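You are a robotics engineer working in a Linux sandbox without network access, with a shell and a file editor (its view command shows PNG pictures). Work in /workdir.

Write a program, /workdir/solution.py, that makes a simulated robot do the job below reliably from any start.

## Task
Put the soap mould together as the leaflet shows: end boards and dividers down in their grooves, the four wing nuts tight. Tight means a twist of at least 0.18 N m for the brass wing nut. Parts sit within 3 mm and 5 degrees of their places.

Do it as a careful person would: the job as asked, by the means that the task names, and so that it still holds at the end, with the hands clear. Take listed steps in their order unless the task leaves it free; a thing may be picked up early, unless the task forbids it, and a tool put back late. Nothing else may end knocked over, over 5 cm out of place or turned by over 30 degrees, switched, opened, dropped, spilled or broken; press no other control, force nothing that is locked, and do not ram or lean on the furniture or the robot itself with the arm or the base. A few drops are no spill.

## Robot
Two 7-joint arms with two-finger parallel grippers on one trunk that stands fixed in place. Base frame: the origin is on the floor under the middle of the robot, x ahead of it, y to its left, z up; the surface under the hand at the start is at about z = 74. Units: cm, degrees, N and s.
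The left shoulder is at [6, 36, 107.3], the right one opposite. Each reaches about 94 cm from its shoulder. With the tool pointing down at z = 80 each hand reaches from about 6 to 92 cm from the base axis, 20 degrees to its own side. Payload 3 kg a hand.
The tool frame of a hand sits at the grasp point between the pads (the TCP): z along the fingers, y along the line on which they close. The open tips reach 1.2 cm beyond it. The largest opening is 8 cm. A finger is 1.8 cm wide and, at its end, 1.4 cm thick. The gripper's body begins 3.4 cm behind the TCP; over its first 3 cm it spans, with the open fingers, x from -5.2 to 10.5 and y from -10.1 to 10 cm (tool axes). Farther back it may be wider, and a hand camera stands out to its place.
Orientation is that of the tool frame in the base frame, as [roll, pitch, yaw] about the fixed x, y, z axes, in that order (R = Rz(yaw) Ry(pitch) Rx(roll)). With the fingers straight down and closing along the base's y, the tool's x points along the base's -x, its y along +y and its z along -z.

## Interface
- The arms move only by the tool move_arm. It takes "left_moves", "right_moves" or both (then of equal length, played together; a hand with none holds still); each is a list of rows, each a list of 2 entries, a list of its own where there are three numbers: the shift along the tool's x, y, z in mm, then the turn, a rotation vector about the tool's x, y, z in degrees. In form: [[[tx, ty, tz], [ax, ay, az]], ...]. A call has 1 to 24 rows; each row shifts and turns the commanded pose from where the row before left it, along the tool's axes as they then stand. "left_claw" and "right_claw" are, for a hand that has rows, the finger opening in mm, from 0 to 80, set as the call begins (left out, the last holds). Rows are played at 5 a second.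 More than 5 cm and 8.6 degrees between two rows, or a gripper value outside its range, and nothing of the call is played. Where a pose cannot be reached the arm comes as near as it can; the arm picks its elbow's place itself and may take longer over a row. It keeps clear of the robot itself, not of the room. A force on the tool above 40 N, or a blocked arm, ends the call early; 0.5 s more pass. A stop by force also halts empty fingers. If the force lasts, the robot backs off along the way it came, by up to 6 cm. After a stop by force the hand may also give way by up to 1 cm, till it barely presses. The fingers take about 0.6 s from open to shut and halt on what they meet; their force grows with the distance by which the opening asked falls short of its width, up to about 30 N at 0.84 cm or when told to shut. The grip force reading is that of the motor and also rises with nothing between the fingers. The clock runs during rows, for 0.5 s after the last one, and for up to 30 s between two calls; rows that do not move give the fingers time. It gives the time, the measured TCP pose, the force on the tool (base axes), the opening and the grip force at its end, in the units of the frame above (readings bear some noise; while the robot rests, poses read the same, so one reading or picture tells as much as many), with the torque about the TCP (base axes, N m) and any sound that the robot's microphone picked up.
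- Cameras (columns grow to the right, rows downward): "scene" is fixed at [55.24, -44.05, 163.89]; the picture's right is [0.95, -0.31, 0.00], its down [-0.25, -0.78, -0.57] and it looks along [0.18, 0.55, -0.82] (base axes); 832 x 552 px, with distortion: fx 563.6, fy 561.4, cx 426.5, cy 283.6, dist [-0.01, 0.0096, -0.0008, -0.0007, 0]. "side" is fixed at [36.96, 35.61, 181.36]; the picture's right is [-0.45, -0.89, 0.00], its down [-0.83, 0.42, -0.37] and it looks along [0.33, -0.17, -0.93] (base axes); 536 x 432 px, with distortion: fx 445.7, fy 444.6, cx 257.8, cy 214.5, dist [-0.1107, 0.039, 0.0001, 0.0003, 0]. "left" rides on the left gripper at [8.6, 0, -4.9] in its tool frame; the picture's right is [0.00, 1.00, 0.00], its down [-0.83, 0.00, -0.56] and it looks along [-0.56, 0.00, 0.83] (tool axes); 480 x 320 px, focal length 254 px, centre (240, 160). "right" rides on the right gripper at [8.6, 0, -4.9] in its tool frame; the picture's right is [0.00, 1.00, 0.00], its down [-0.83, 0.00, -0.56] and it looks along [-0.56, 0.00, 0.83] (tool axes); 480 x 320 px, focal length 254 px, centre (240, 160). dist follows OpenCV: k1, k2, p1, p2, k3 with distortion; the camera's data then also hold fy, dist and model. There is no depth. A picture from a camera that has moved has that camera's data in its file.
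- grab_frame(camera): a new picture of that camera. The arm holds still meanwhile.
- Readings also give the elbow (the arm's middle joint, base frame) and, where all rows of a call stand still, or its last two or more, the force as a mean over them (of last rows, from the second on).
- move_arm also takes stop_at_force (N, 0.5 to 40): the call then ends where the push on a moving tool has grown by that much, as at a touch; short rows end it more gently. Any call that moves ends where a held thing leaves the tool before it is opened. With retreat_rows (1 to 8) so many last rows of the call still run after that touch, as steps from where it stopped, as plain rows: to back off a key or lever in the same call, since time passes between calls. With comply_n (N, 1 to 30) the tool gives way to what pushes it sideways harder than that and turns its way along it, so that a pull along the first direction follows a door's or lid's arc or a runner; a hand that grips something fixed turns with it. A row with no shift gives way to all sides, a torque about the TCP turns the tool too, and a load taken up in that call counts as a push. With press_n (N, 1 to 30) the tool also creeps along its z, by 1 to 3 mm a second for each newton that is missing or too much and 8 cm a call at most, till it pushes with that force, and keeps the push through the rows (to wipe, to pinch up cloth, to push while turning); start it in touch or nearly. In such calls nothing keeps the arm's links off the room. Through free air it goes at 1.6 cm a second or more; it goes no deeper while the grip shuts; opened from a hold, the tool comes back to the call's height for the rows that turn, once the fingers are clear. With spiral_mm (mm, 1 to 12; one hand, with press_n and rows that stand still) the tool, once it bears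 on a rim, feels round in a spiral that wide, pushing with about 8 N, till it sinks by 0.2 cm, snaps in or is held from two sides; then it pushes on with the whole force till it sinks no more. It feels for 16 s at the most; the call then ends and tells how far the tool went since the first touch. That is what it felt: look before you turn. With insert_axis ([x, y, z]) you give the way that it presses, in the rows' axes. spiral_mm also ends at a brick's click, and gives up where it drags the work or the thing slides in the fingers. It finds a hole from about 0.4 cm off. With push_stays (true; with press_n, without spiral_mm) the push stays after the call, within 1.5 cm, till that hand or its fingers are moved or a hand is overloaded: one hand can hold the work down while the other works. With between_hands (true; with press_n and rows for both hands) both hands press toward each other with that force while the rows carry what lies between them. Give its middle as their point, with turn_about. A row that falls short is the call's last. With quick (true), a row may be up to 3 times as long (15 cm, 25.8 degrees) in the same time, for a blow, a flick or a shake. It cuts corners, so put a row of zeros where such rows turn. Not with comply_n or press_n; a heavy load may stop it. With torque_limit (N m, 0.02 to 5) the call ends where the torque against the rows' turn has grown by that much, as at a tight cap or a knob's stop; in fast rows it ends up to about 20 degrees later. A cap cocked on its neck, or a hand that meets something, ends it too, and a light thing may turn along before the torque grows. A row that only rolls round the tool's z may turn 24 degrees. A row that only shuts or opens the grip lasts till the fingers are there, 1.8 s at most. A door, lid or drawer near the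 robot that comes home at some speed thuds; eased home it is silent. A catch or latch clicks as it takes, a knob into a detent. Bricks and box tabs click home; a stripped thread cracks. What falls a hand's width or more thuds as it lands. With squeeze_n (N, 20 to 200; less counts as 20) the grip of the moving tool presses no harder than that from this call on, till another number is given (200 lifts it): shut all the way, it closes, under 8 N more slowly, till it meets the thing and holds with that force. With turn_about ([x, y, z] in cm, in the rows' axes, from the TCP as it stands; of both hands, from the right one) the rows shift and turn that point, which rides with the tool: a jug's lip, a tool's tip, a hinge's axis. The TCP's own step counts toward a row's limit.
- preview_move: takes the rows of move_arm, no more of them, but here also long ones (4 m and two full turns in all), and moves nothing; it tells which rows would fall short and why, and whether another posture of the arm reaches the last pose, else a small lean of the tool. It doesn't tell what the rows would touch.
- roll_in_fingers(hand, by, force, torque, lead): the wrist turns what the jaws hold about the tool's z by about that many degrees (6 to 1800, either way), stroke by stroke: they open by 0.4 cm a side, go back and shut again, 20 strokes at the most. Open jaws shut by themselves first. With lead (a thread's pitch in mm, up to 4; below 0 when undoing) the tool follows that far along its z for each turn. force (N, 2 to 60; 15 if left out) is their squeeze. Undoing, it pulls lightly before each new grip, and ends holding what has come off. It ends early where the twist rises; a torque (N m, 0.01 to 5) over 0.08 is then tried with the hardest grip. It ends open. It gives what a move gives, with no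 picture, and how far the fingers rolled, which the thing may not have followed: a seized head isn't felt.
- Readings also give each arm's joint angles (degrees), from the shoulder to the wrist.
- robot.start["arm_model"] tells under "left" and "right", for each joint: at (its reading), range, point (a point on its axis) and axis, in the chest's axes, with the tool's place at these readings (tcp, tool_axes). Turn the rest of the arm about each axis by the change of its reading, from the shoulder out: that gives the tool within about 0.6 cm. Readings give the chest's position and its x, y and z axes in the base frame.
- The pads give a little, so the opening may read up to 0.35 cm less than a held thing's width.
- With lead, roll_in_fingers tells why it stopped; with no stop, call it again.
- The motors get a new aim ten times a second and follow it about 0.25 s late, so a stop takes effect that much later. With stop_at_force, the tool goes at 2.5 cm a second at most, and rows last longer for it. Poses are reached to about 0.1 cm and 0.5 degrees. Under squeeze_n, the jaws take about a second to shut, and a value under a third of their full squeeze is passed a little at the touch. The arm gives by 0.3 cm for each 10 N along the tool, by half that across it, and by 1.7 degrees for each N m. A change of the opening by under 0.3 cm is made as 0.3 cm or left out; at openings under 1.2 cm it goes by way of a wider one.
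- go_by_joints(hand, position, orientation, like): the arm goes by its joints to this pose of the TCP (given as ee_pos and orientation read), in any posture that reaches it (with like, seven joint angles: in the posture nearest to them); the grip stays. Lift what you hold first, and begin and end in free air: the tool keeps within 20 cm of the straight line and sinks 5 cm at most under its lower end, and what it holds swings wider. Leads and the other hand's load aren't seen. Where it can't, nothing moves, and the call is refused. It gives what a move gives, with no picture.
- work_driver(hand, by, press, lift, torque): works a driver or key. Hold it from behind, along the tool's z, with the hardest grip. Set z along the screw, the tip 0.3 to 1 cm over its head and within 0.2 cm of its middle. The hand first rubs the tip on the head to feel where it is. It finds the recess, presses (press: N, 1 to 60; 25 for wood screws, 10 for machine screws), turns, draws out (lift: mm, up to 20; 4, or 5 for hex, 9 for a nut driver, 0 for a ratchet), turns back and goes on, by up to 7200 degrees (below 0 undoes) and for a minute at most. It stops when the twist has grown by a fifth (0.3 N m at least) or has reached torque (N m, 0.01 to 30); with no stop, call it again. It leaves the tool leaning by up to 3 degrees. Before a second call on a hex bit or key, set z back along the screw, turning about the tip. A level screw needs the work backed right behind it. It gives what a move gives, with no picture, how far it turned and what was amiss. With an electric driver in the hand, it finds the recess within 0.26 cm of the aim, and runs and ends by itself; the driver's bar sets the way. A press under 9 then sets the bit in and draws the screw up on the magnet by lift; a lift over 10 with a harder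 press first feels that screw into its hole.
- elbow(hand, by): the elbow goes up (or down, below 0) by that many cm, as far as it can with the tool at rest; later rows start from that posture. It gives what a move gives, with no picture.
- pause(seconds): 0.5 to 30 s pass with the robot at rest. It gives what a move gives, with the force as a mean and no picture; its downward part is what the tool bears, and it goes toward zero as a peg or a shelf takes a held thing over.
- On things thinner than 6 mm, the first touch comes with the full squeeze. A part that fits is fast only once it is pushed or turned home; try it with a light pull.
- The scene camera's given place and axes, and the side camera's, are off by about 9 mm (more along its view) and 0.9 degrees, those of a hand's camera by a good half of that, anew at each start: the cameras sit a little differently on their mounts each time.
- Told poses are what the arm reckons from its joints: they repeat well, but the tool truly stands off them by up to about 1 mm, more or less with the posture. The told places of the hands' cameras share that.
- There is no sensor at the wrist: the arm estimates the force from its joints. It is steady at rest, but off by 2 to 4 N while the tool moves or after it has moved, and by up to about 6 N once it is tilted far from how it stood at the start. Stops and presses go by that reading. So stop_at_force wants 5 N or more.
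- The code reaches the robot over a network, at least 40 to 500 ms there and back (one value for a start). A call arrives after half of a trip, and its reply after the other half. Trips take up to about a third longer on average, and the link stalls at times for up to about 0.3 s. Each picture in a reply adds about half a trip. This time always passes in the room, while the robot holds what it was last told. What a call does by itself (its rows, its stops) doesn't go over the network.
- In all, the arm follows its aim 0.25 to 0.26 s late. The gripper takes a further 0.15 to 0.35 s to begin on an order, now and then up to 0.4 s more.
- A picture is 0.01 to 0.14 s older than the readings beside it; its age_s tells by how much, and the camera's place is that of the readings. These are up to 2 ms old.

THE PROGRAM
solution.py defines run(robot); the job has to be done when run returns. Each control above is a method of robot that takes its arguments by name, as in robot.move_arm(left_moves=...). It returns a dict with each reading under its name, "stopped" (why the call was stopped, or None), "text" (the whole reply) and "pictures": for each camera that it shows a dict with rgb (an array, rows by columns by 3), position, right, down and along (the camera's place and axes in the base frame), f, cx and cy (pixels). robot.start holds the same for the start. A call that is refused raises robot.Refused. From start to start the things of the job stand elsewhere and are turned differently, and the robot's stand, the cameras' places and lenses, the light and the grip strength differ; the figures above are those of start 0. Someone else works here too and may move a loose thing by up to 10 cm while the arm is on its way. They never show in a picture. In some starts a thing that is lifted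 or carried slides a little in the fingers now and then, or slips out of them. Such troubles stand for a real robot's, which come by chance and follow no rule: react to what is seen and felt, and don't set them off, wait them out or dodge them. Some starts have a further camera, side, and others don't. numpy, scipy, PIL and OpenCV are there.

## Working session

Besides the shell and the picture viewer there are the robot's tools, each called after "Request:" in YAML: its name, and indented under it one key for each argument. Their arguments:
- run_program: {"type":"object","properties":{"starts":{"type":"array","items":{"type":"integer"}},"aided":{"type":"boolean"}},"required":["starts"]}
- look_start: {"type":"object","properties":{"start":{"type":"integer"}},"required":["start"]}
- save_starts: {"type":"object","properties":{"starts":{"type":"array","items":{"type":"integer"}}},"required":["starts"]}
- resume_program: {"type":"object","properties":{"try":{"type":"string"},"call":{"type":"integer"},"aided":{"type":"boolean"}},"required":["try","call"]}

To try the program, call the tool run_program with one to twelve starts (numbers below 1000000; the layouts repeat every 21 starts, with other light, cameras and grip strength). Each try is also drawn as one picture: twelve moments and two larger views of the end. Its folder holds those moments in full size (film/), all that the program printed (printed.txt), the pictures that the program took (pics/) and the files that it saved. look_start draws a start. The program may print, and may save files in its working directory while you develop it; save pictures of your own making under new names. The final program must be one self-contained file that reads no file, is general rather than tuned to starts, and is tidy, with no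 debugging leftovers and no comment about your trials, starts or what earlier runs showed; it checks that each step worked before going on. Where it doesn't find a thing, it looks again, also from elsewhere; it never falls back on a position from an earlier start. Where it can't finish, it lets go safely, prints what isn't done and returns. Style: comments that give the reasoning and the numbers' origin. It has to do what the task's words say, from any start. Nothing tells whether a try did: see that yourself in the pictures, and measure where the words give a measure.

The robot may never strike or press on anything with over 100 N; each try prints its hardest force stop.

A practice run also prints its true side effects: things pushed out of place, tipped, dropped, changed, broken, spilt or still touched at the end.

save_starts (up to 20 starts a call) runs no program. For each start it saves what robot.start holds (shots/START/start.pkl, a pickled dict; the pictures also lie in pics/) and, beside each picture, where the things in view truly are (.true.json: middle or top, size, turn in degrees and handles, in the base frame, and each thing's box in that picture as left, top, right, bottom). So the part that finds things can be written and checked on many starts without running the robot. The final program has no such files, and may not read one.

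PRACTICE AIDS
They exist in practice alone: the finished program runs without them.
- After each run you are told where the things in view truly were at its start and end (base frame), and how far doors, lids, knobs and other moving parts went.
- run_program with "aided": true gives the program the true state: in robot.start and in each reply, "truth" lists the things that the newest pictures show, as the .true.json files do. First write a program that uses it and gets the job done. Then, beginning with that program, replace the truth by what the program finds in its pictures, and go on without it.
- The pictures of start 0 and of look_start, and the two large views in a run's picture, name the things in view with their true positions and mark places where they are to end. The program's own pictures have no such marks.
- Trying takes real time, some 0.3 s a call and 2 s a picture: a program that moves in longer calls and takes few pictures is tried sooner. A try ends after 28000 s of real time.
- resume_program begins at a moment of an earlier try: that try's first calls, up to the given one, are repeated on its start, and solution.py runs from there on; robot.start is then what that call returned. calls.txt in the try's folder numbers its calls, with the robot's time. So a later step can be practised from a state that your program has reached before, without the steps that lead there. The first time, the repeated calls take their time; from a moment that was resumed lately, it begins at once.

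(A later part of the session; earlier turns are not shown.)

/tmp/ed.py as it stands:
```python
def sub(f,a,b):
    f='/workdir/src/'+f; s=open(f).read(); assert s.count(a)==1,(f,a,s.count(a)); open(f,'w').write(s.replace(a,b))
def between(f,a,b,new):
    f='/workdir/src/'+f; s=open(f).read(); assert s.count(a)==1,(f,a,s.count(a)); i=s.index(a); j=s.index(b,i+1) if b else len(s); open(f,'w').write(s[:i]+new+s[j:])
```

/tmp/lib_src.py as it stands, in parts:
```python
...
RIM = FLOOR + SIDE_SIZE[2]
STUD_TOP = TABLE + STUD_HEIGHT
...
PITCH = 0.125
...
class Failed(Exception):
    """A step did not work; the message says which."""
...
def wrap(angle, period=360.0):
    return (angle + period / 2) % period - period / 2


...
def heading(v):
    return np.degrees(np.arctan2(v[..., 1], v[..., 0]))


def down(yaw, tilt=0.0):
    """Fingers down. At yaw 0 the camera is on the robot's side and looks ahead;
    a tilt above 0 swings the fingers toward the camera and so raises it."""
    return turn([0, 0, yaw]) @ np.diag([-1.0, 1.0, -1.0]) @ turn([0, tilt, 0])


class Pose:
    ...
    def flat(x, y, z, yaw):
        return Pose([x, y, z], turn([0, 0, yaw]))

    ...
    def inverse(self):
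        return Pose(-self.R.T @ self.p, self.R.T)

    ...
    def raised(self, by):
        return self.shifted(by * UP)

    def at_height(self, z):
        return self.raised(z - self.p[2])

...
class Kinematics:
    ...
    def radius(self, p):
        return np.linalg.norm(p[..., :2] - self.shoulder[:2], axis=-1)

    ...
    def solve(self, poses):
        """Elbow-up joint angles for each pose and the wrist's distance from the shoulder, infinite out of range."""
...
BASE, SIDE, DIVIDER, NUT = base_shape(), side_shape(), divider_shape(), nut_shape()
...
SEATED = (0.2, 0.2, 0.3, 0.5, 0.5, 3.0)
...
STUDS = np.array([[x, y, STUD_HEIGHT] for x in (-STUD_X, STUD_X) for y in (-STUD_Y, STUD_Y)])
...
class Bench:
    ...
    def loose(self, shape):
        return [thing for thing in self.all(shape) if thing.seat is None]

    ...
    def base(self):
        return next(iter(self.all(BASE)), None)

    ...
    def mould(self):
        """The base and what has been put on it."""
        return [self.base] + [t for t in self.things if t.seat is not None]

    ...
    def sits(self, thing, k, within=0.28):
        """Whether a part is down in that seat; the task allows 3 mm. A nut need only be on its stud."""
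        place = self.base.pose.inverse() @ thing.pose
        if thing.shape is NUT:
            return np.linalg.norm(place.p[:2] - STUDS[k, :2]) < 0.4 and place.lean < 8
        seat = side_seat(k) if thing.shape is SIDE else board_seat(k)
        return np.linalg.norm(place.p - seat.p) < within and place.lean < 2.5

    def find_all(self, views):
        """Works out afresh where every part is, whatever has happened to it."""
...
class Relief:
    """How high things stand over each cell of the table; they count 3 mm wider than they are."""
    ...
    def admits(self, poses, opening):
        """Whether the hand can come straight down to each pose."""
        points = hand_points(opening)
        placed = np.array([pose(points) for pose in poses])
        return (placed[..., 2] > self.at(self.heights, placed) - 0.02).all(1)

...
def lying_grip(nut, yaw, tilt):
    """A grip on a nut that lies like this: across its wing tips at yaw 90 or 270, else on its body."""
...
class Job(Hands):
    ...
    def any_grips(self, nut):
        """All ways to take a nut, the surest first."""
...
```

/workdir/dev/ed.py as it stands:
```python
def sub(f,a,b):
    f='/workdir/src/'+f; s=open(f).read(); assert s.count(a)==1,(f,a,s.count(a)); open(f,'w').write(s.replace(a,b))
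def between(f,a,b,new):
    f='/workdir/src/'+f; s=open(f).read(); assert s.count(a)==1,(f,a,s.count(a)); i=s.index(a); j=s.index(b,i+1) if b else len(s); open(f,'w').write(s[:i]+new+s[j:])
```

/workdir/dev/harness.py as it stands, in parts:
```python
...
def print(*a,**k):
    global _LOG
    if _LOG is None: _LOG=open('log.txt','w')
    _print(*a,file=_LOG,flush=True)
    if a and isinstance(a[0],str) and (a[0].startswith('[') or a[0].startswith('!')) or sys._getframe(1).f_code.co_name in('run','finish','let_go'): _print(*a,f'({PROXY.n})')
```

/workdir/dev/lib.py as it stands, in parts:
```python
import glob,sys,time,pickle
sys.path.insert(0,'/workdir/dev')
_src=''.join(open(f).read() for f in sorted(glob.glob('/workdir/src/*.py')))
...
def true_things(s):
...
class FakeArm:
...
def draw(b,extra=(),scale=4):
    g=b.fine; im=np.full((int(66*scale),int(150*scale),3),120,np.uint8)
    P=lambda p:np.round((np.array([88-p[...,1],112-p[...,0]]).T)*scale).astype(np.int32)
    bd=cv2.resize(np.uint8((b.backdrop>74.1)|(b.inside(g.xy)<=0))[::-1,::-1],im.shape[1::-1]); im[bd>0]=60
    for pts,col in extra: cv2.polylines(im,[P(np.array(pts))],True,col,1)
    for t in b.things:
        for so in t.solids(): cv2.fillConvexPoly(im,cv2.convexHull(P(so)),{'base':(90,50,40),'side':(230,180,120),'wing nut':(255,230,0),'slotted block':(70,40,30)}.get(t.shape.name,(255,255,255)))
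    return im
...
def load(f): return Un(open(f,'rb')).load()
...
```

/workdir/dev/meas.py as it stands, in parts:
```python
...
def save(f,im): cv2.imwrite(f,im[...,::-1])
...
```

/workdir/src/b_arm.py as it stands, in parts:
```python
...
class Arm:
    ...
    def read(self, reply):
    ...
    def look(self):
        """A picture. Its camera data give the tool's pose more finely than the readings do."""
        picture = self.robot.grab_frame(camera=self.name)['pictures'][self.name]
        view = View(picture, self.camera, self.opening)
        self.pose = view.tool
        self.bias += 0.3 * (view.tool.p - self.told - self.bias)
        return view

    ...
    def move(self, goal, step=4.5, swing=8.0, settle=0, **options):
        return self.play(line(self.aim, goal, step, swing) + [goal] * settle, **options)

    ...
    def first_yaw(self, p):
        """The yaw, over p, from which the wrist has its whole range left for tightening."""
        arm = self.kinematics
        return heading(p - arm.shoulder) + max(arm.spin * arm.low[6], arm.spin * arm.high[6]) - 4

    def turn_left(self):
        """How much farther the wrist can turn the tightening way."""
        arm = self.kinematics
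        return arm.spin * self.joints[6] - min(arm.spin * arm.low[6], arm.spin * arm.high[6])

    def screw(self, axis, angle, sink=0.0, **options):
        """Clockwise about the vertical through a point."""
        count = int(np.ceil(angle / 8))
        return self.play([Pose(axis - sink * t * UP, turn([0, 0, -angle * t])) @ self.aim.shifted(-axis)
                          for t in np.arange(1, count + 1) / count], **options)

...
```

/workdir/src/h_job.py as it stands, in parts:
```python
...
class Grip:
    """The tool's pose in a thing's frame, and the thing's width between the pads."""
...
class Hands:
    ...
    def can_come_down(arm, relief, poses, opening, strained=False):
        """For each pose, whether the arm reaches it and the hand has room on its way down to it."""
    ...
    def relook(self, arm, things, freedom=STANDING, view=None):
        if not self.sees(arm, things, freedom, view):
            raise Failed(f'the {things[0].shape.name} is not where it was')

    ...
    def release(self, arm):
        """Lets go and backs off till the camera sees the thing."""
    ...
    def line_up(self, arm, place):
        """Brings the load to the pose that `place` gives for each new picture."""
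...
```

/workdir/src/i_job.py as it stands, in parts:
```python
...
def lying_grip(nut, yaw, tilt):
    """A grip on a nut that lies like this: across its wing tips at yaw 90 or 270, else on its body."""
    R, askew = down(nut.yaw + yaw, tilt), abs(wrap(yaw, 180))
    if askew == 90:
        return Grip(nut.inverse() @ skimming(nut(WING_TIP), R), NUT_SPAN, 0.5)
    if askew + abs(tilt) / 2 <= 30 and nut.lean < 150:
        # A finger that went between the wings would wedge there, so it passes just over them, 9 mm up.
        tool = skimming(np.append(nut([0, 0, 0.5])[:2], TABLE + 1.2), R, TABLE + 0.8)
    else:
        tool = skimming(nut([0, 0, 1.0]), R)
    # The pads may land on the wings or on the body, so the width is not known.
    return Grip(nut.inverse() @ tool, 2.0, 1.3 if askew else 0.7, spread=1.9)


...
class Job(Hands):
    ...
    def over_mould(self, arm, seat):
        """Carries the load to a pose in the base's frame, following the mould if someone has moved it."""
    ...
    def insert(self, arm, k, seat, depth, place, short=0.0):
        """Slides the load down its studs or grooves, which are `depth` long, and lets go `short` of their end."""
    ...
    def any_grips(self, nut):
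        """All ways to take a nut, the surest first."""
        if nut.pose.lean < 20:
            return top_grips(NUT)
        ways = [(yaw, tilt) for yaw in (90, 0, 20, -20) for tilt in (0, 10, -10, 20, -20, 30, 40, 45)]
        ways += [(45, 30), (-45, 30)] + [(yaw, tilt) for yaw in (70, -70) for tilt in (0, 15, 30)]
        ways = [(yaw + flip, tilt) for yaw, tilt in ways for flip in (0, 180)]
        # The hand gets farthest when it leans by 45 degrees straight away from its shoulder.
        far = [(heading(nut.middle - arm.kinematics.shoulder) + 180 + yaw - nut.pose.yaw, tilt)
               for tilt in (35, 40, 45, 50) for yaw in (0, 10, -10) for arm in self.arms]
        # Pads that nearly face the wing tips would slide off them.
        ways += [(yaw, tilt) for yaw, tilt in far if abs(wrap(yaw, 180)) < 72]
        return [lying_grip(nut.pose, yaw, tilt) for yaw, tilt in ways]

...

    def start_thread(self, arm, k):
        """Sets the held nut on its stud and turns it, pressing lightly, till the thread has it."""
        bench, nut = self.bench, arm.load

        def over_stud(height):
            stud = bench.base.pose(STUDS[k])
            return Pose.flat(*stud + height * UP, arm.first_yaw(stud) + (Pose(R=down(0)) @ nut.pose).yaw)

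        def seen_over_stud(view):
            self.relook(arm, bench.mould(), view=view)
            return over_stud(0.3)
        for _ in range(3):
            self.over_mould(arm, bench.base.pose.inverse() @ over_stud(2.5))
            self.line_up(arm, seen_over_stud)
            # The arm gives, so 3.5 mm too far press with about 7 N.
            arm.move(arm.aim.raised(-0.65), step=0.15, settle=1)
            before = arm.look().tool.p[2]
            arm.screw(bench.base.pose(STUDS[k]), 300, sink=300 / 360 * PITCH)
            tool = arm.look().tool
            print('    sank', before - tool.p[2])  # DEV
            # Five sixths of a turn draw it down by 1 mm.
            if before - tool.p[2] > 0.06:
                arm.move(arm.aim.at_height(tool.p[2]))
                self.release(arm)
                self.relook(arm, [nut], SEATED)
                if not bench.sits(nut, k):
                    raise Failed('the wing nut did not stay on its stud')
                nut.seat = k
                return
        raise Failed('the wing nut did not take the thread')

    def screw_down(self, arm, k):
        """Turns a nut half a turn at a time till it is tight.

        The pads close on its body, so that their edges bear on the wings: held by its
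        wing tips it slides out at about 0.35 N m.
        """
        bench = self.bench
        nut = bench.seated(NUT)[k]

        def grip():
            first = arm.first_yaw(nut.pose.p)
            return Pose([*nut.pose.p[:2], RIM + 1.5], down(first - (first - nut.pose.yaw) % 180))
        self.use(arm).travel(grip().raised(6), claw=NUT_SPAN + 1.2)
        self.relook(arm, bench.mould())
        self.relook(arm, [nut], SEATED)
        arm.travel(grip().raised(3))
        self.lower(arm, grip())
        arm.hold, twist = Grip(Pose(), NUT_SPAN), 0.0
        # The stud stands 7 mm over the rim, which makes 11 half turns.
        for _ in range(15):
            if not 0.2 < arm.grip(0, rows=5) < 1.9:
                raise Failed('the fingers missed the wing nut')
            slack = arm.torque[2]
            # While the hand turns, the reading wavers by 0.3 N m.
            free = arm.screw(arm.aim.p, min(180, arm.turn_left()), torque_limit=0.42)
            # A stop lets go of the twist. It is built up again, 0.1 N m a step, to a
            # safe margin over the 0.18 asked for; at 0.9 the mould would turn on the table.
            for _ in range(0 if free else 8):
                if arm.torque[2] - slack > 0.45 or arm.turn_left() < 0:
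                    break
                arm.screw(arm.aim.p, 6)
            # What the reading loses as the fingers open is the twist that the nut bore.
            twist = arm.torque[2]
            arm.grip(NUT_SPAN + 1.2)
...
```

View /tmp/a.png

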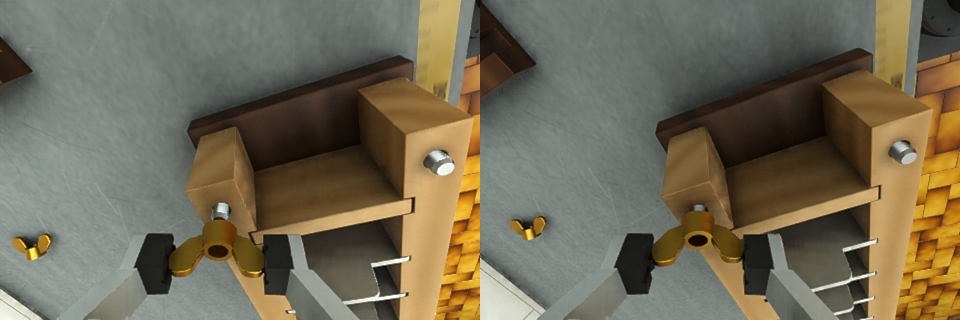

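```bash
cd /workdir; grep -B2 -A14 "sank 0.05" runs/038_start42/log.txt | grep -v "fit wing nut held\|slid" | cut -c1-170; grep -h "sank" runs/0[3-6]*/log.txt | grep -v "sank 0\." | head -3 | cut -c1-200
python3 - <<'E'
import glob,re
import numpy as np
R=[]
for f in sorted(glob.glob('/workdir/runs/0[3-6]*/log.txt')):
    L=open(f).read().split('\n')
    for i,l in enumerate(L):
        if l.startswith('    sank'):
            try:
                a,b=L[i-2],L[i-1]
                g=lambda s,k:np.array(re.search(' '+k+r'\[([^\]]*)\]',s).group(1).split(),float)
                R.append((float(l.split()[1]),g(a,'e')[2],g(a,'F')[2],g(b,'e')[2],g(b,'F')[2],f.split('/')[-2]))
            except Exception as e: pass
R.sort()
for r in R[:10]+R[-8:]: print(np.round(r[:5],2),r[5])
A=np.array([r[:5] for r in R]); print(np.percentile(A,[2,10,50,90,98],axis=0).round(2))
E
```

```text
510 t885.4 l move<start_thread n6 p[64.74 -3.15 83.41] e[-0.07  0.02  0.1 ] F[-0.4 -0.7  4.1] Tz0.09 o3.74 q[44,45,-13,88,12,48,102]
513 t894.5 l screw<start_thread n38 p[64.76 -3.16 83.34] e[-0.02 -0.04  0.13] F[-0.6  1.7  6.5] Tz-0.01 o3.74 q[2,53,40,87,-40,54,-170]
    sank 0.05316395243951888
516 t904.0 l travel<over_mould n40 p[64.75 -3.26 86.06] e[-0.03 -0.05 -0.04] F[ 0.3 -0.2 -5.2] Tz0.06 o3.74 q[43,42,-11,88,10,50,104]
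    fit base+10  share 0.11 [58.88  9.33 74.11] r[ 0.    0.   95.02] d[-0.47 -0.03  0.01] [0.   0.   1.84]
== find_mould 517 t=904.0 ['left']
518 t906.9 l travel<find_mould n19 p[61.09  6.   92.3 ] e[ 2.69 -7.02 -4.7 ] F[-0.4 -1.4  0. ] Tz0.09 o2.73 q[27,23,1,110,-1,47,23] STOP stopped in row 11 (left hand): th
Looking again: the left arm did not get to [58.4 13.  97. ]: stopped in row 11 (left hand): the held thing left the tool; the commanded pose is now the measured one.
== let_go 518 t=906.9 []
520 t909.2 l grip<let_go n4 p[61.11  5.97 92.35] e[-0.01  0.01  0.01] F[ 1.  -1.3  0.1] Tz0.11 o4.75 q[27,23,1,110,-1,47,23]
== survey 521 t=909.2 []
522 t912.6 l park<use n13 p[ 62.08  56.05 100.03] e[0.08 0.05 0.03] F[ 1. -1.  1.] Tz-0.08 o4.75 q[-5,13,-16,113,5,55,-23]
523 t915.2 r travel<survey n6 p[ 61.95 -38.14 107.98] e[-0.05 -0.14 -0.02] F[ 1.5 -0.6 -1.6] Tz-0.1 o8.01 q[25,7,-28,108,3,74,-4]
525 t917.5 r travel<survey n7 p[ 61.92 -14.   107.92] e[-0.08  0.   -0.08] F[ 1.2 -1.2 -0.5] Tz0.11 o8.01 q[35,14,-16,98,7,76,17]
527 t921.2 r travel<survey n14 p[ 67.98 -30.01 104.  ] e[-0.02 -0.01 -0.  ] F[0.4 0.2 0. ] Tz0.04 o8.01 q[24,16,-16,102,-11,64,-77]
529 t924.6 r travel<survey n13 p[ 67.95 -13.95 102.05] e[-0.05  0.05  0.05] F[ 0.8  0.2 -0.8] Tz-0.14 o8.01 q[23,14,-2,113,-16,37,-137]
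530 t925.5 r travel<survey n1 p[ 67.95 -13.97 102.06] e[-0.05  0.03  0.06] F[ 0.9  0.2 -0.7] Tz-0.14 o8.01 q[23,14,-2,113,-16,37,-137]
164 t255.1 l insert<g n1 p[66.48  4.24 85.25] e[ 0.03 -0.3  -0.49] F[ 1.8  0.  -1.8] Tz0.02 o2.4 q[21,39,8,95,-8,46,-58] STOP stopped in row 1 (left hand): it sank and bears again, or is held from
[0.05 0.1  4.1  0.13 6.5 ] 038_start42
[0.06 0.15 3.5  0.12 2.8 ] 062_start1019
[0.07 0.33 5.6  0.38 9.8 ] 050_start1012
[0.07 0.32 9.8  0.34 7.5 ] 064_start1025
[0.07 0.2  4.6  0.22 5.8 ] 038_start44
[0.08 0.08 3.   0.08 4.  ] 050_start1010
[0.08 0.26 4.4  0.27 3.2 ] 064_start1026
[0.08 0.31 1.7  0.3  4.4 ] 050_start1014
[0.08 0.3  5.2  0.31 5.6 ] 064_start1025
[0.08 0.14 6.3  0.13 7.  ] 038_start42
[0.21 0.34 6.4  0.23 3.2 ] 064_start1025
[0.22 0.39 8.8  0.28 5.6 ] 033_start27
[0.22 0.41 7.8  0.31 8.4 ] 064_start1032
[ 0.23  0.51 13.    0.4   8.8 ] 050_start1011
[ 0.26  0.46 11.7   0.32  7.9 ] 064_start1027
[ 0.26  0.57 10.    0.42  7.9 ] 064_start1023
[0.3  0.6  7.1  0.38 4.7 ] 033_start27
[0.45 0.66 9.2  0.36 6.6 ] 049_start1003
[[ 0.07  0.08  1.45  0.07  1.99]
 [ 0.09  0.19  3.29  0.16  3.2 ]
 [ 0.12  0.29  6.6   0.28  6.25]
 [ 0.17  0.43  9.8   0.4   9.02]
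 [ 0.25  0.53 11.46  0.46 10.86]]
```

```bash
cd /workdir; python3 - <<'E'
import glob,re
import numpy as np
R=[]
g=lambda s,k:np.array(re.search(' '+k+r'\[([^\]]*)\]',s).group(1).split(),float)
for f in sorted(glob.glob('/workdir/runs/0[3-6]*/log.txt')):
    L=open(f).read().split('\n')
    for i,l in enumerate(L):
        if l.startswith('    sank'):
            try:
                a=L[i-2]
                b=[m for m in L[i-8:i] if 'fit base' in m][-1]; z=float(re.search(r'share \S+ \[([^\]]*)\]',b).group(1).split()[2])
                n=[m for m in L[i-8:i] if 'fit wing nut held' in m][-1]; nz=float(re.search(r'share \S+ \[([^\]]*)\]',n).group(1).split()[2])
                R.append((z,nz,g(a,'e')[2],g(a,'p')[2],g(a,'F')[2]))
            except Exception as e: pass
A=np.array(R); print(len(A),A.mean(0).round(2),A.std(0).round(3)); print(np.corrcoef(A.T).round(2))
print('contact height p-nz',(A[:,3]-A[:,1]+0.5*A[:,2]*0).std(), 'fixed z resid',(A[:,2]+A[:,0]-74).std(),(A[:,2]+A[:,0]-74).mean(),np.percentile(A[:,2]+A[:,0]-74,[0,2,10,50,90,98,100]).round(2))
E
dev/py <<'E'
import io,contextlib
views,b=load('/workdir/runs/064_start1021/survey_683.pkl')
with contextlib.redirect_stdout(io.StringIO()): b.find_all(views)
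print(b.state,[(t.middle,t.pose.yaw,t.pose.lean) for t in b.loose(NUT)], b.front)
j=Dry(b); nut=b.loose(NUT)[0]; relief=Relief(b,b.mould()+[nut])
ok=0
for strained,grip,arm in itertools.product((False,True),j.any_grips(nut),j.arms):
    pose=nut.pose@grip.pose
    q,st=arm.kinematics.solve([pose,pose.raised(9)])
    if st.max()<72.2 and strained: print(arm.name,round(wrap(pose.tool_yaw-nut.pose.yaw)),np.linalg.norm(pose.tool_lean).round(),st,relief.admits([pose],grip.opening),j.can_come_down(arm,relief,[pose],grip.opening,True))
Image.fromarray(draw(b)).save('/tmp/a.png')
E
grep -n "== make_room\|== slide\|Looking" runs/064_start1021/log.txt
```

```text
160 [73.99  1.8   0.3  83.46  6.54] [0.089 0.042 0.105 0.072 2.48 ]
[[ 1.   -0.18 -0.72  0.01 -0.63]
 [-0.18  1.    0.23  0.53 -0.02]
 [-0.72  0.23  1.    0.52  0.63]
 [ 0.01  0.53  0.52  1.    0.17]
 [-0.63 -0.02  0.63  0.17  1.  ]]
contact height p-nz 0.06129077086927467 fixed z resid 0.07350783865513891 0.29731249999999987 [0.09 0.16 0.22 0.29 0.37 0.47 0.61]
[ 62.626   6.34  100.392] [(array([89.368,  7.149, 74.725]), np.float64(-116.89277440360225), np.float64(114.00000000000001))] 51.40000009536743
108:Looking again: the left hand met something at [66.8 29.4 77.9].
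212:== slide 172 t=289.4 ['left']
224:== slide 185 t=316.8 ['left']
538:== slide 347 t=529.7 ['left']
550:== slide 359 t=554.8 ['left']
921:== make_room 641 t=1146.2 ['wing nut']
922:Looking again: no hand can take the wing nut.
967:== make_room 683 t=1211.0 ['wing nut']
968:Looking again: no hand can take the wing nut.
1012:== make_room 725 t=1280.4 ['wing nut']
1013:Looking again: no hand can take the wing nut.
1057:== make_room 768 t=1350.4 ['wing nut']
1058:Looking again: no hand can take the wing nut.
1102:== make_room 810 t=1418.6 ['wing nut']
1103:Looking again: no hand can take the wing nut.
1147:== make_room 850 t=1487.0 ['wing nut']
1148:Looking again: no hand can take the wing nut.
1192:== make_room 893 t=1559.0 ['wing nut']
1193:== slide 893 t=1559.0 ['left']
1278:== slide 960 t=1688.5 ['left']
```

```bash
cd /workdir; dev/py <<'E'
import io,contextlib
views,b=load('/workdir/runs/064_start1021/survey_683.pkl')
job,_=load('/workdir/runs/064_start1021/state_644.pkl')
with contextlib.redirect_stdout(io.StringIO()): b.find_all(views)
nut=b.loose(NUT)[0]; relief=Relief(b,b.mould()+[nut])
print(job.left.kinematics.shoulder, FakeArm('left').kinematics.shoulder, job.left.kinematics.radius(nut.middle), job.right.kinematics.radius(nut.middle))
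for arm in job.arms:
  for yaw in (270,287,90,140,160):
    for tilt in (30,35,40,45,50,55):
        grip=lying_grip(nut.pose,yaw,tilt); pose=nut.pose@grip.pose
        q,st=arm.kinematics.solve([pose,pose.raised(9)])
        if st.min()<99: print(arm.name,yaw,tilt,q[0].round(),st.round(2),relief.admits([pose],grip.opening),job.can_come_down(arm,relief,[pose],grip.opening,True))
E
dev/lf 064_start1021 893 915 | cut -c1-180 | tail -12
```

```text
[  6.027  36.009 107.3  ] [  5.997  36.009 107.29 ] 88.19607921710902 93.85670860417714
left 270 30 [  19.   89.    0.   28.    7.   33. -193.] [  inf 70.61] [ True] [False]
left 270 35 [  19.   85.    0.   38.   12.   23. -197.] [71.59 69.68] [ True] [ True]
left 287 30 [  20.   94.    0.   19.   -8.   38. -166.] [  inf 71.15] [ True] [False]
left 287 35 [  19.   91.    0.   27.  -12.   28. -162.] [  inf 70.23] [ True] [False]
left 287 40 [  19.   87.    0.   37.  -19.   17. -155.] [71.64 69.58] [ True] [False]
left 287 45 [  17.   86.    0.   40.  -31.   11. -145.] [71.48 69.3 ] [ True] [False]
left 287 50 [  16.   88.    0.   37.  -46.    7. -130.] [71.63 69.55] [ True] [False]
left 287 55 [  28.   90.    0.   37.   69.   -6. -238.] [ inf 70.2] [False] [False]
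905 t1595.1 l slide<g n8 p[ 58.3 -17.19 80.4 ] e[0.29 0.36 0.1 ] F[-0.8 6.3 0.2] o2.39 q[33,57,18,73,-19,53,-25]
 fit base+11 share 0.85 [ 62.93 -16.35 74.05] r[ 0. 0. 101.18] d[ 0.03 -0.09 0.05] [0. 0. 0.28]
907 t1597.3 l slide<g n6 p[ 58.33 -21.45 80.41] e[0.39 0.44 0.11] F[-2.5 9. 2.7] o2.44 q[37,65,19,58,-20,60,-31]
 fit base+11 share 0.91 [ 63.02 -20.97 74.05] r[ 0. 0. 96.48] d[0.02 0.13 0.05] [0. 0. 2.48]
909 t1600.2 l grip<slide n4 p[ 58.31 -21.45 80.39] e[0.38 0.45 0.08] F[-2. 0.9 -0.6] o3.22 q[37,65,19,58,-20,60,-30]
910 t1601.6 l move<slide n4 p[ 58.07 -21.79 88.22] e[ 0.14 0.11 -0.09] F[-2. 1.4 -1.5] o3.22 q[37,58,20,59,-19,66,-32]
 fit base+11 share 0.94 [ 62.99 -20.99 74.11] r[ 0. 0. 95.99] d[-0.03 -0.03 0.06] [ 0. 0. -0.49]
== move_nut 911 t=1601.6 ['wing nut']
== take 911 t=1601.6 ['left', 'wing nut']
912 t1608.6 l travel<close_on n19 p[89.07 7.52 86.76] e[ 0.15 0.17 -0. ] F[ 0.3 -1.8 1.2] o4.81 q[-2,72,34,58,-48,21,-167]
914 t1611.6 l travel<close_on n4 p[89.04 7.48 81.63] e[0.12 0.13 0.01] F[-0.7 -0.7 0.5] o4.81 q[13,72,10,56,-4,13,-190]
 fit wing nut share 0.99 [90.21 6.75 75.11] r[58.79 36.43 56.1 ] d[ 0.01 0.04 -0.03] [ 0. -0. -0.2]
```

```bash
cd /workdir; python3 - <<'E'
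import sys; sys.path.insert(0,'/workdir/dev')
from ed import *
sub('i_job.py',"""    if askew == 90:
        return Grip(""","""    if askew > 76:
        return Grip(""")
sub('i_job.py','"""A grip on a nut that lies like this: across its wing tips at yaw 90 or 270, else on its body."""','"""A grip on a nut that lies like this: across its wing tips near yaw 90 or 270, else on its body."""')
between('i_job.py',"        ways = [(yaw, tilt) for yaw in (90, 0, 20, -20)","        return [lying_grip(nut.pose, yaw, tilt) for",'''        ways = [(yaw, tilt) for yaw in (90, 0, 20, -20) for tilt in (0, 10, -10, 20, -20, 30, 35, 40, 45)]
        ways += [(45, 30), (-45, 30)] + [(yaw, tilt) for yaw in (70, -70) for tilt in (0, 15, 30)]
        ways = [(yaw + flip, tilt) for yaw, tilt in ways for flip in (0, 180)]
        # The hand gets farthest when it leans by 45 degrees straight away from its shoulder.
        ways += [(heading(nut.middle - arm.kinematics.shoulder) + 180 + yaw - nut.pose.yaw, tilt)
                 for tilt in (35, 40, 45, 50) for yaw in (0, 10, -10) for arm in self.arms]
''')
between('i_job.py',"    def start_thread(self, arm, k):","    def screw_down(self, arm, k):",'''    def start_thread(self, arm, k):
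        """Sets the held nut on its stud and turns it, pressing lightly, till the thread has it."""
        bench, nut = self.bench, arm.load

        def over_stud(height):
            # The stud's height is known better than one picture tells it.
            stud = np.append(bench.base.pose(STUDS[k])[:2], STUD_TOP + height)
            return Pose.flat(*stud, arm.first_yaw(stud) + (Pose(R=down(0)) @ nut.pose).yaw)

        def seen_over_stud(view):
            self.relook(arm, bench.mould(), view=view)
            return over_stud(0.3)
        self.over_mould(arm, bench.base.pose.inverse() @ over_stud(2.5))
        self.line_up(arm, seen_over_stud)
        # The arm gives, so 4 mm too far press with about 8 N.
        arm.move(arm.aim.raised(-0.7), step=0.15, settle=1)
        arm.screw(bench.base.pose(STUDS[k]), 300, sink=300 / 360 * PITCH)
        arm.move(arm.aim.at_height(arm.look().tool.p[2]))
        self.release(arm)
        self.relook(arm, [nut], SEATED)
        if not bench.sits(nut, k):
            raise Failed('the wing nut did not stay on its stud')
        nut.seat = k

''')
sub('i_job.py',"return Pose([*nut.pose.p[:2], RIM + 1.5], down(first","return Pose([*nut.pose.p[:2], RIM + 1.75], down(first")
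sub('i_job.py',"""        for _ in range(15):
            if not 0.2""","""        for stroke in range(15):
            if not 0.2""")
sub('i_job.py',"""            # While the hand turns, the reading wavers by 0.3 N m.
            free = arm.screw(arm.aim.p, min(180, arm.turn_left()), torque_limit=0.42)
""","""            # The first stroke presses a little, in case the thread has not caught yet.
            # While the hand turns, the reading wavers by 0.3 N m.
            free = arm.screw(arm.aim.p, min(180, arm.turn_left()), sink=0.25 * (stroke == 0), torque_limit=0.42)
""")
E
dev/py <<'E'
d=[]
for s in range(21):
    for t in true_things(s):
        if t.shape is NUT: d.append(min(np.linalg.norm(t.middle-[6,y,107.3]) for y in(36,-36)))
print(np.sort(d)[-24:].round(1))
E
dev/lf 064_start1024 85 108 | cut -c1-170 | grep -v held; dev/lf 064_start1025 466 480 | cut -c1-200| grep -v held; dev/lf 064_start1032 650 657 | cut -c1-170
```

```text
[85.9 86.  86.5 86.7 86.7 87.4 88.  88.9 90.  90.1 90.2 90.2 90.6 91.3 91.6 91.8 92.  92.3 92.6 92.6 93.  93.1 94.1 94.3]
86 t145.1 l slide<g n8 p[57.35 8.75 80.29] e[-0.04 0.07 -0.02] F[2.6 0.9 0.5] o2.54 q[16,31,12,120,-12,30,-59]
 fit base+1 share 0.70 [62.02 8.47 73.95] r[ 0. 0. 80.47] d[-0.01 0.1 -0.05] [ 0. 0. -4.73]
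88 t146.4 l slide<g n2 p[56.42 7.79 80.27] e[ 0.04 0.1 -0.03] F[4. 3.1 1.1] o2.52 q[18,31,11,120,-11,30,-54]
 fit base+1 share 0.63 [61.05 7.67 73.97] r[ 0. 0. 85.7] d[-0.07 -0.05 -0.03] [ 0. 0. -3.3]
90 t148.5 l grip<slide n4 p[56.35 7.66 80.28] e[-0.03 -0.03 -0.02] F[0.6 0.6 0.7] o3.17 q[18,31,11,120,-11,30,-53]
91 t149.9 l move<slide n4 p[56.33 7.72 88.28] e[-0.05 0.03 -0.02] F[ 0.4 0.4 -0.7] o3.17 q[16,21,14,121,-8,38,-55]
 fit base+1 share 0.56 [60.99 7.37 73.93] r[ 0. 0. 86.74] d[-0.06 -0.31 -0.03] [0. 0. 1.04]
== take 92 t=149.9 ['left', 'side']
93 t153.9 l travel<close_on n15 p[73.96 42.36 84.53] e[-0.02 -0.04 0.07] F[-0.5 0.4 1. ] o3.55 q[3,40,-10,96,8,45,-10]
 fit side share 1.00 [74. 42.42 73.92] r[0. 0. 0.03] d[ 0.03 0.02 -0.03] [0. 0. 0.13]
95 t155.0 l move<close_on n1 p[74.03 42.46 82.6 ] e[0.03 0.03 0.17] F[0.6 0.8 0.8] o3.55 q[2,42,-9,95,9,44,-10]
96 t157.5 l move<lower n9 p[74.01 42.43 78.48] e[0.01 0. 0.05] F[0. 0.6 1.1] o3.55 q[2,46,-8,94,9,40,-11]
97 t159.7 l grip<close_on n6 p[74.02 42.45 78.5 ] e[0.02 0.02 0.08] F[-0.5 1.5 1.3] o2.4 q[2,46,-8,94,9,40,-11]
== insert 98 t=159.7 ['left', 0]
99 t164.4 l travel<over_mould n19 p[65.67 7.19 88.32] e[-0.02 0.05 -0.05] F[ 1.1 0. -1.3] o2.4 q[44,34,-21,101,16,48,103]
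 fit base+1 share 0.49 [60.94 6.54 73.94] r[ 0. 0. 87.07] d[-0.05 -0.83 0. ] [0. 0. 0.33]
== find_mould 100 t=164.4 ['left']
101 t169.8 l travel<find_mould n22 p[59.51 11.05 96.97] e[ 0.05 -0.01 -0.03] F[ 0. 0.1 -2.6] o2.4 q[23,14,2,116,-1,50,-42]
103 t172.1 l travel<find_mould n7 p[58.14 9.21 96.95] e[-0.06 -0. -0.05] F[-0.2 1.1 -0.9] o2.4 q[28,13,-1,117,0,50,-1]
105 t174.3 l travel<find_mould n7 p[58.16 6.47 96.95] e[-0.04 -0.03 -0.05] F[ 0.1 0.8 -2.1] o2.4 q[33,15,-4,114,2,51,41]
 base [60.99 7.37 73.93] [0.39 0.28 0.42]
 base [105. 10. 74.] [0.21 0.29 0.23]
 base [60.5 10. 74. ] [0.55 0.32 0.6 ]
 base [105.5 -6.5 74. ] [0.32 0.18 0.34]
 base [59.5 10. 74. ] [0.22 0.19 0.26]
 base [98.5 8.5 74. ] [0.15 0.23 0.21]
 base [106. 18. 74.] [0.18 0.23 0.19]
Looking again: the base was not found.
== let_go 106 t=174.3 []
108 t181.7 l travel<let_go n15 p[73.9 42.59 81.18] e[-0.14 0.17 0.22] F[ 1. 0.3 -1.7] o2.4 q[3,44,-10,95,10,43,-11]
466 t872.7 r travel<close_on n15 p[ 78.52 -45.02 86.58] e[ 0.1 -0.05 0.01] F[ 1.8 -0.9 0.9] o4.9 q[-32,48,24,86,22,47,-100]
468 t874.9 r travel<close_on n3 p[ 78.47 -45.03 81.64] e[ 0.05 -0.06 0.02] F[-0.4 -0.9 1.6] o4.9 q[-24,52,15,84,32,46,-107]
 fit wing nut share 0.99 [ 78.96 -43.66 75.05] r[ 17.32 87.3 134.43] d[0.03 0.02 0.01] [ 0. -0. -1.05]
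470 t875.9 r move<close_on n1 p[ 78.59 -44.97 79.72] e[ 0.16 -0.03 0.09] F[-0.2 -1.2 1.4] o4.9 q[-24,54,15,83,32,44,-107]
471 t878.3 r move<lower n9 p[ 78.58 -44.99 75.64] e[ 0.15 -0.05 0.01] F[-0.3 0.2 0.8] o4.9 q[-24,59,15,80,32,42,-108]
472 t880.5 r grip<close_on n6 p[ 78.57 -44.98 75.62] e[ 0.14 -0.05 -0.01] F[-0.2 0.2 0.9] o3.7 q[-24,59,15,80,32,42,-108]
474 t885.4 r travel<put_down n21 p[59.51 -5.24 86.91] e[ 0. -0.1 -0.03] F[ 0.4 -0.6 -1.6] o3.7 q[76,45,-39,104,-33,59,-54]
476 t888.2 r travel<put_down n5 p[59.54 -5.23 78.03] e[ 0.03 -0.09 -0.04] F[-0.7 -0.9 -1.7] o3.7 q[62,51,-22,98,-43,60,-44]
478 t889.9 r move<lower n6 p[59.58 -5.19 77.08] e[ 0.08 -0.05 1.02] F[ 0. -0.5 -2.9] o3.7 q[61,52,-22,98,-44,58,-43] STOP stopped in row 4 (right hand): the force on the 
Looking again: the right hand met something at [59.6 -5.2 77.1].
== let_go 478 t=889.9 []
650 t1302.1 l slide<g n6 p[62.01 -1.77 80.32] e[-0.09 0.25 0.02] F[-5.5 2.1 2.7] o2.4 q[18,45,18,96,-19,42,-44]
 fit base+10 share 0.84 [66.82 -1.63 73.96] r[ 0. 0. -87.76] d[ 0.11 0.04 -0.04] [0. 0. 1.04]
652 t1305.1 l grip<slide n4 p[62.02 -1.77 80.32] e[-0.09 0.25 0.02] F[-1.6 -2.9 2. ] o3.19 q[18,45,18,96,-19,42,-44]
653 t1306.8 l move<slide n4 p[62.12 -1.93 88.37] e[0.01 0.09 0.07] F[-1.5 -2.3 1.6] o3.19 q[16,37,21,96,-16,50,-46]
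 fit base+10 share 0.91 [66.73 -1.63 73.96] r[ 0. 0. -88.23] d[-0.09 -0.01 -0. ] [ 0. 0. -0.48]
== move_nut 654 t=1306.8 ['wing nut']
== take 654 t=1306.8 ['left', 'wing nut']
655 t1311.6 l travel<close_on n16 p[67.33 29.42 81.97] e[-0. 0.03 0.04] F[-2.7 -0.9 0.4] o4.78 q[-24,38,31,111,-30,39,-155]
 fit wing nut share 0.00 [67.33 29.4 74.12] r[ 0. 0. 90.03] d[0. 0. 0.] [0. 0. 0.]
Looking again: the wing nut is not where it was.
== let_go 656 t=1311.6 []
```

```bash
cd /workdir; ls; wc -l src/*.py; cat dev/build.sh
```

```text
__pycache__
dev
m049.png
m050.png
m051.png
pics
runs
shots
solution.py
src
start0
   218 src/a_core.py
   157 src/b_arm.py
   189 src/c_view.py
   168 src/d_shapes.py
   218 src/e_find.py
   273 src/f_bench.py
   177 src/g_plan.py
   260 src/h_job.py
   601 src/i_job.py
  2261 total
#!/bin/bash
# build.sh main.py : dev build; prints go to log.txt in the run folder
cd /workdir; cat src/*.py dev/harness.py $1 > solution.py; python3 -m py_compile solution.py
```

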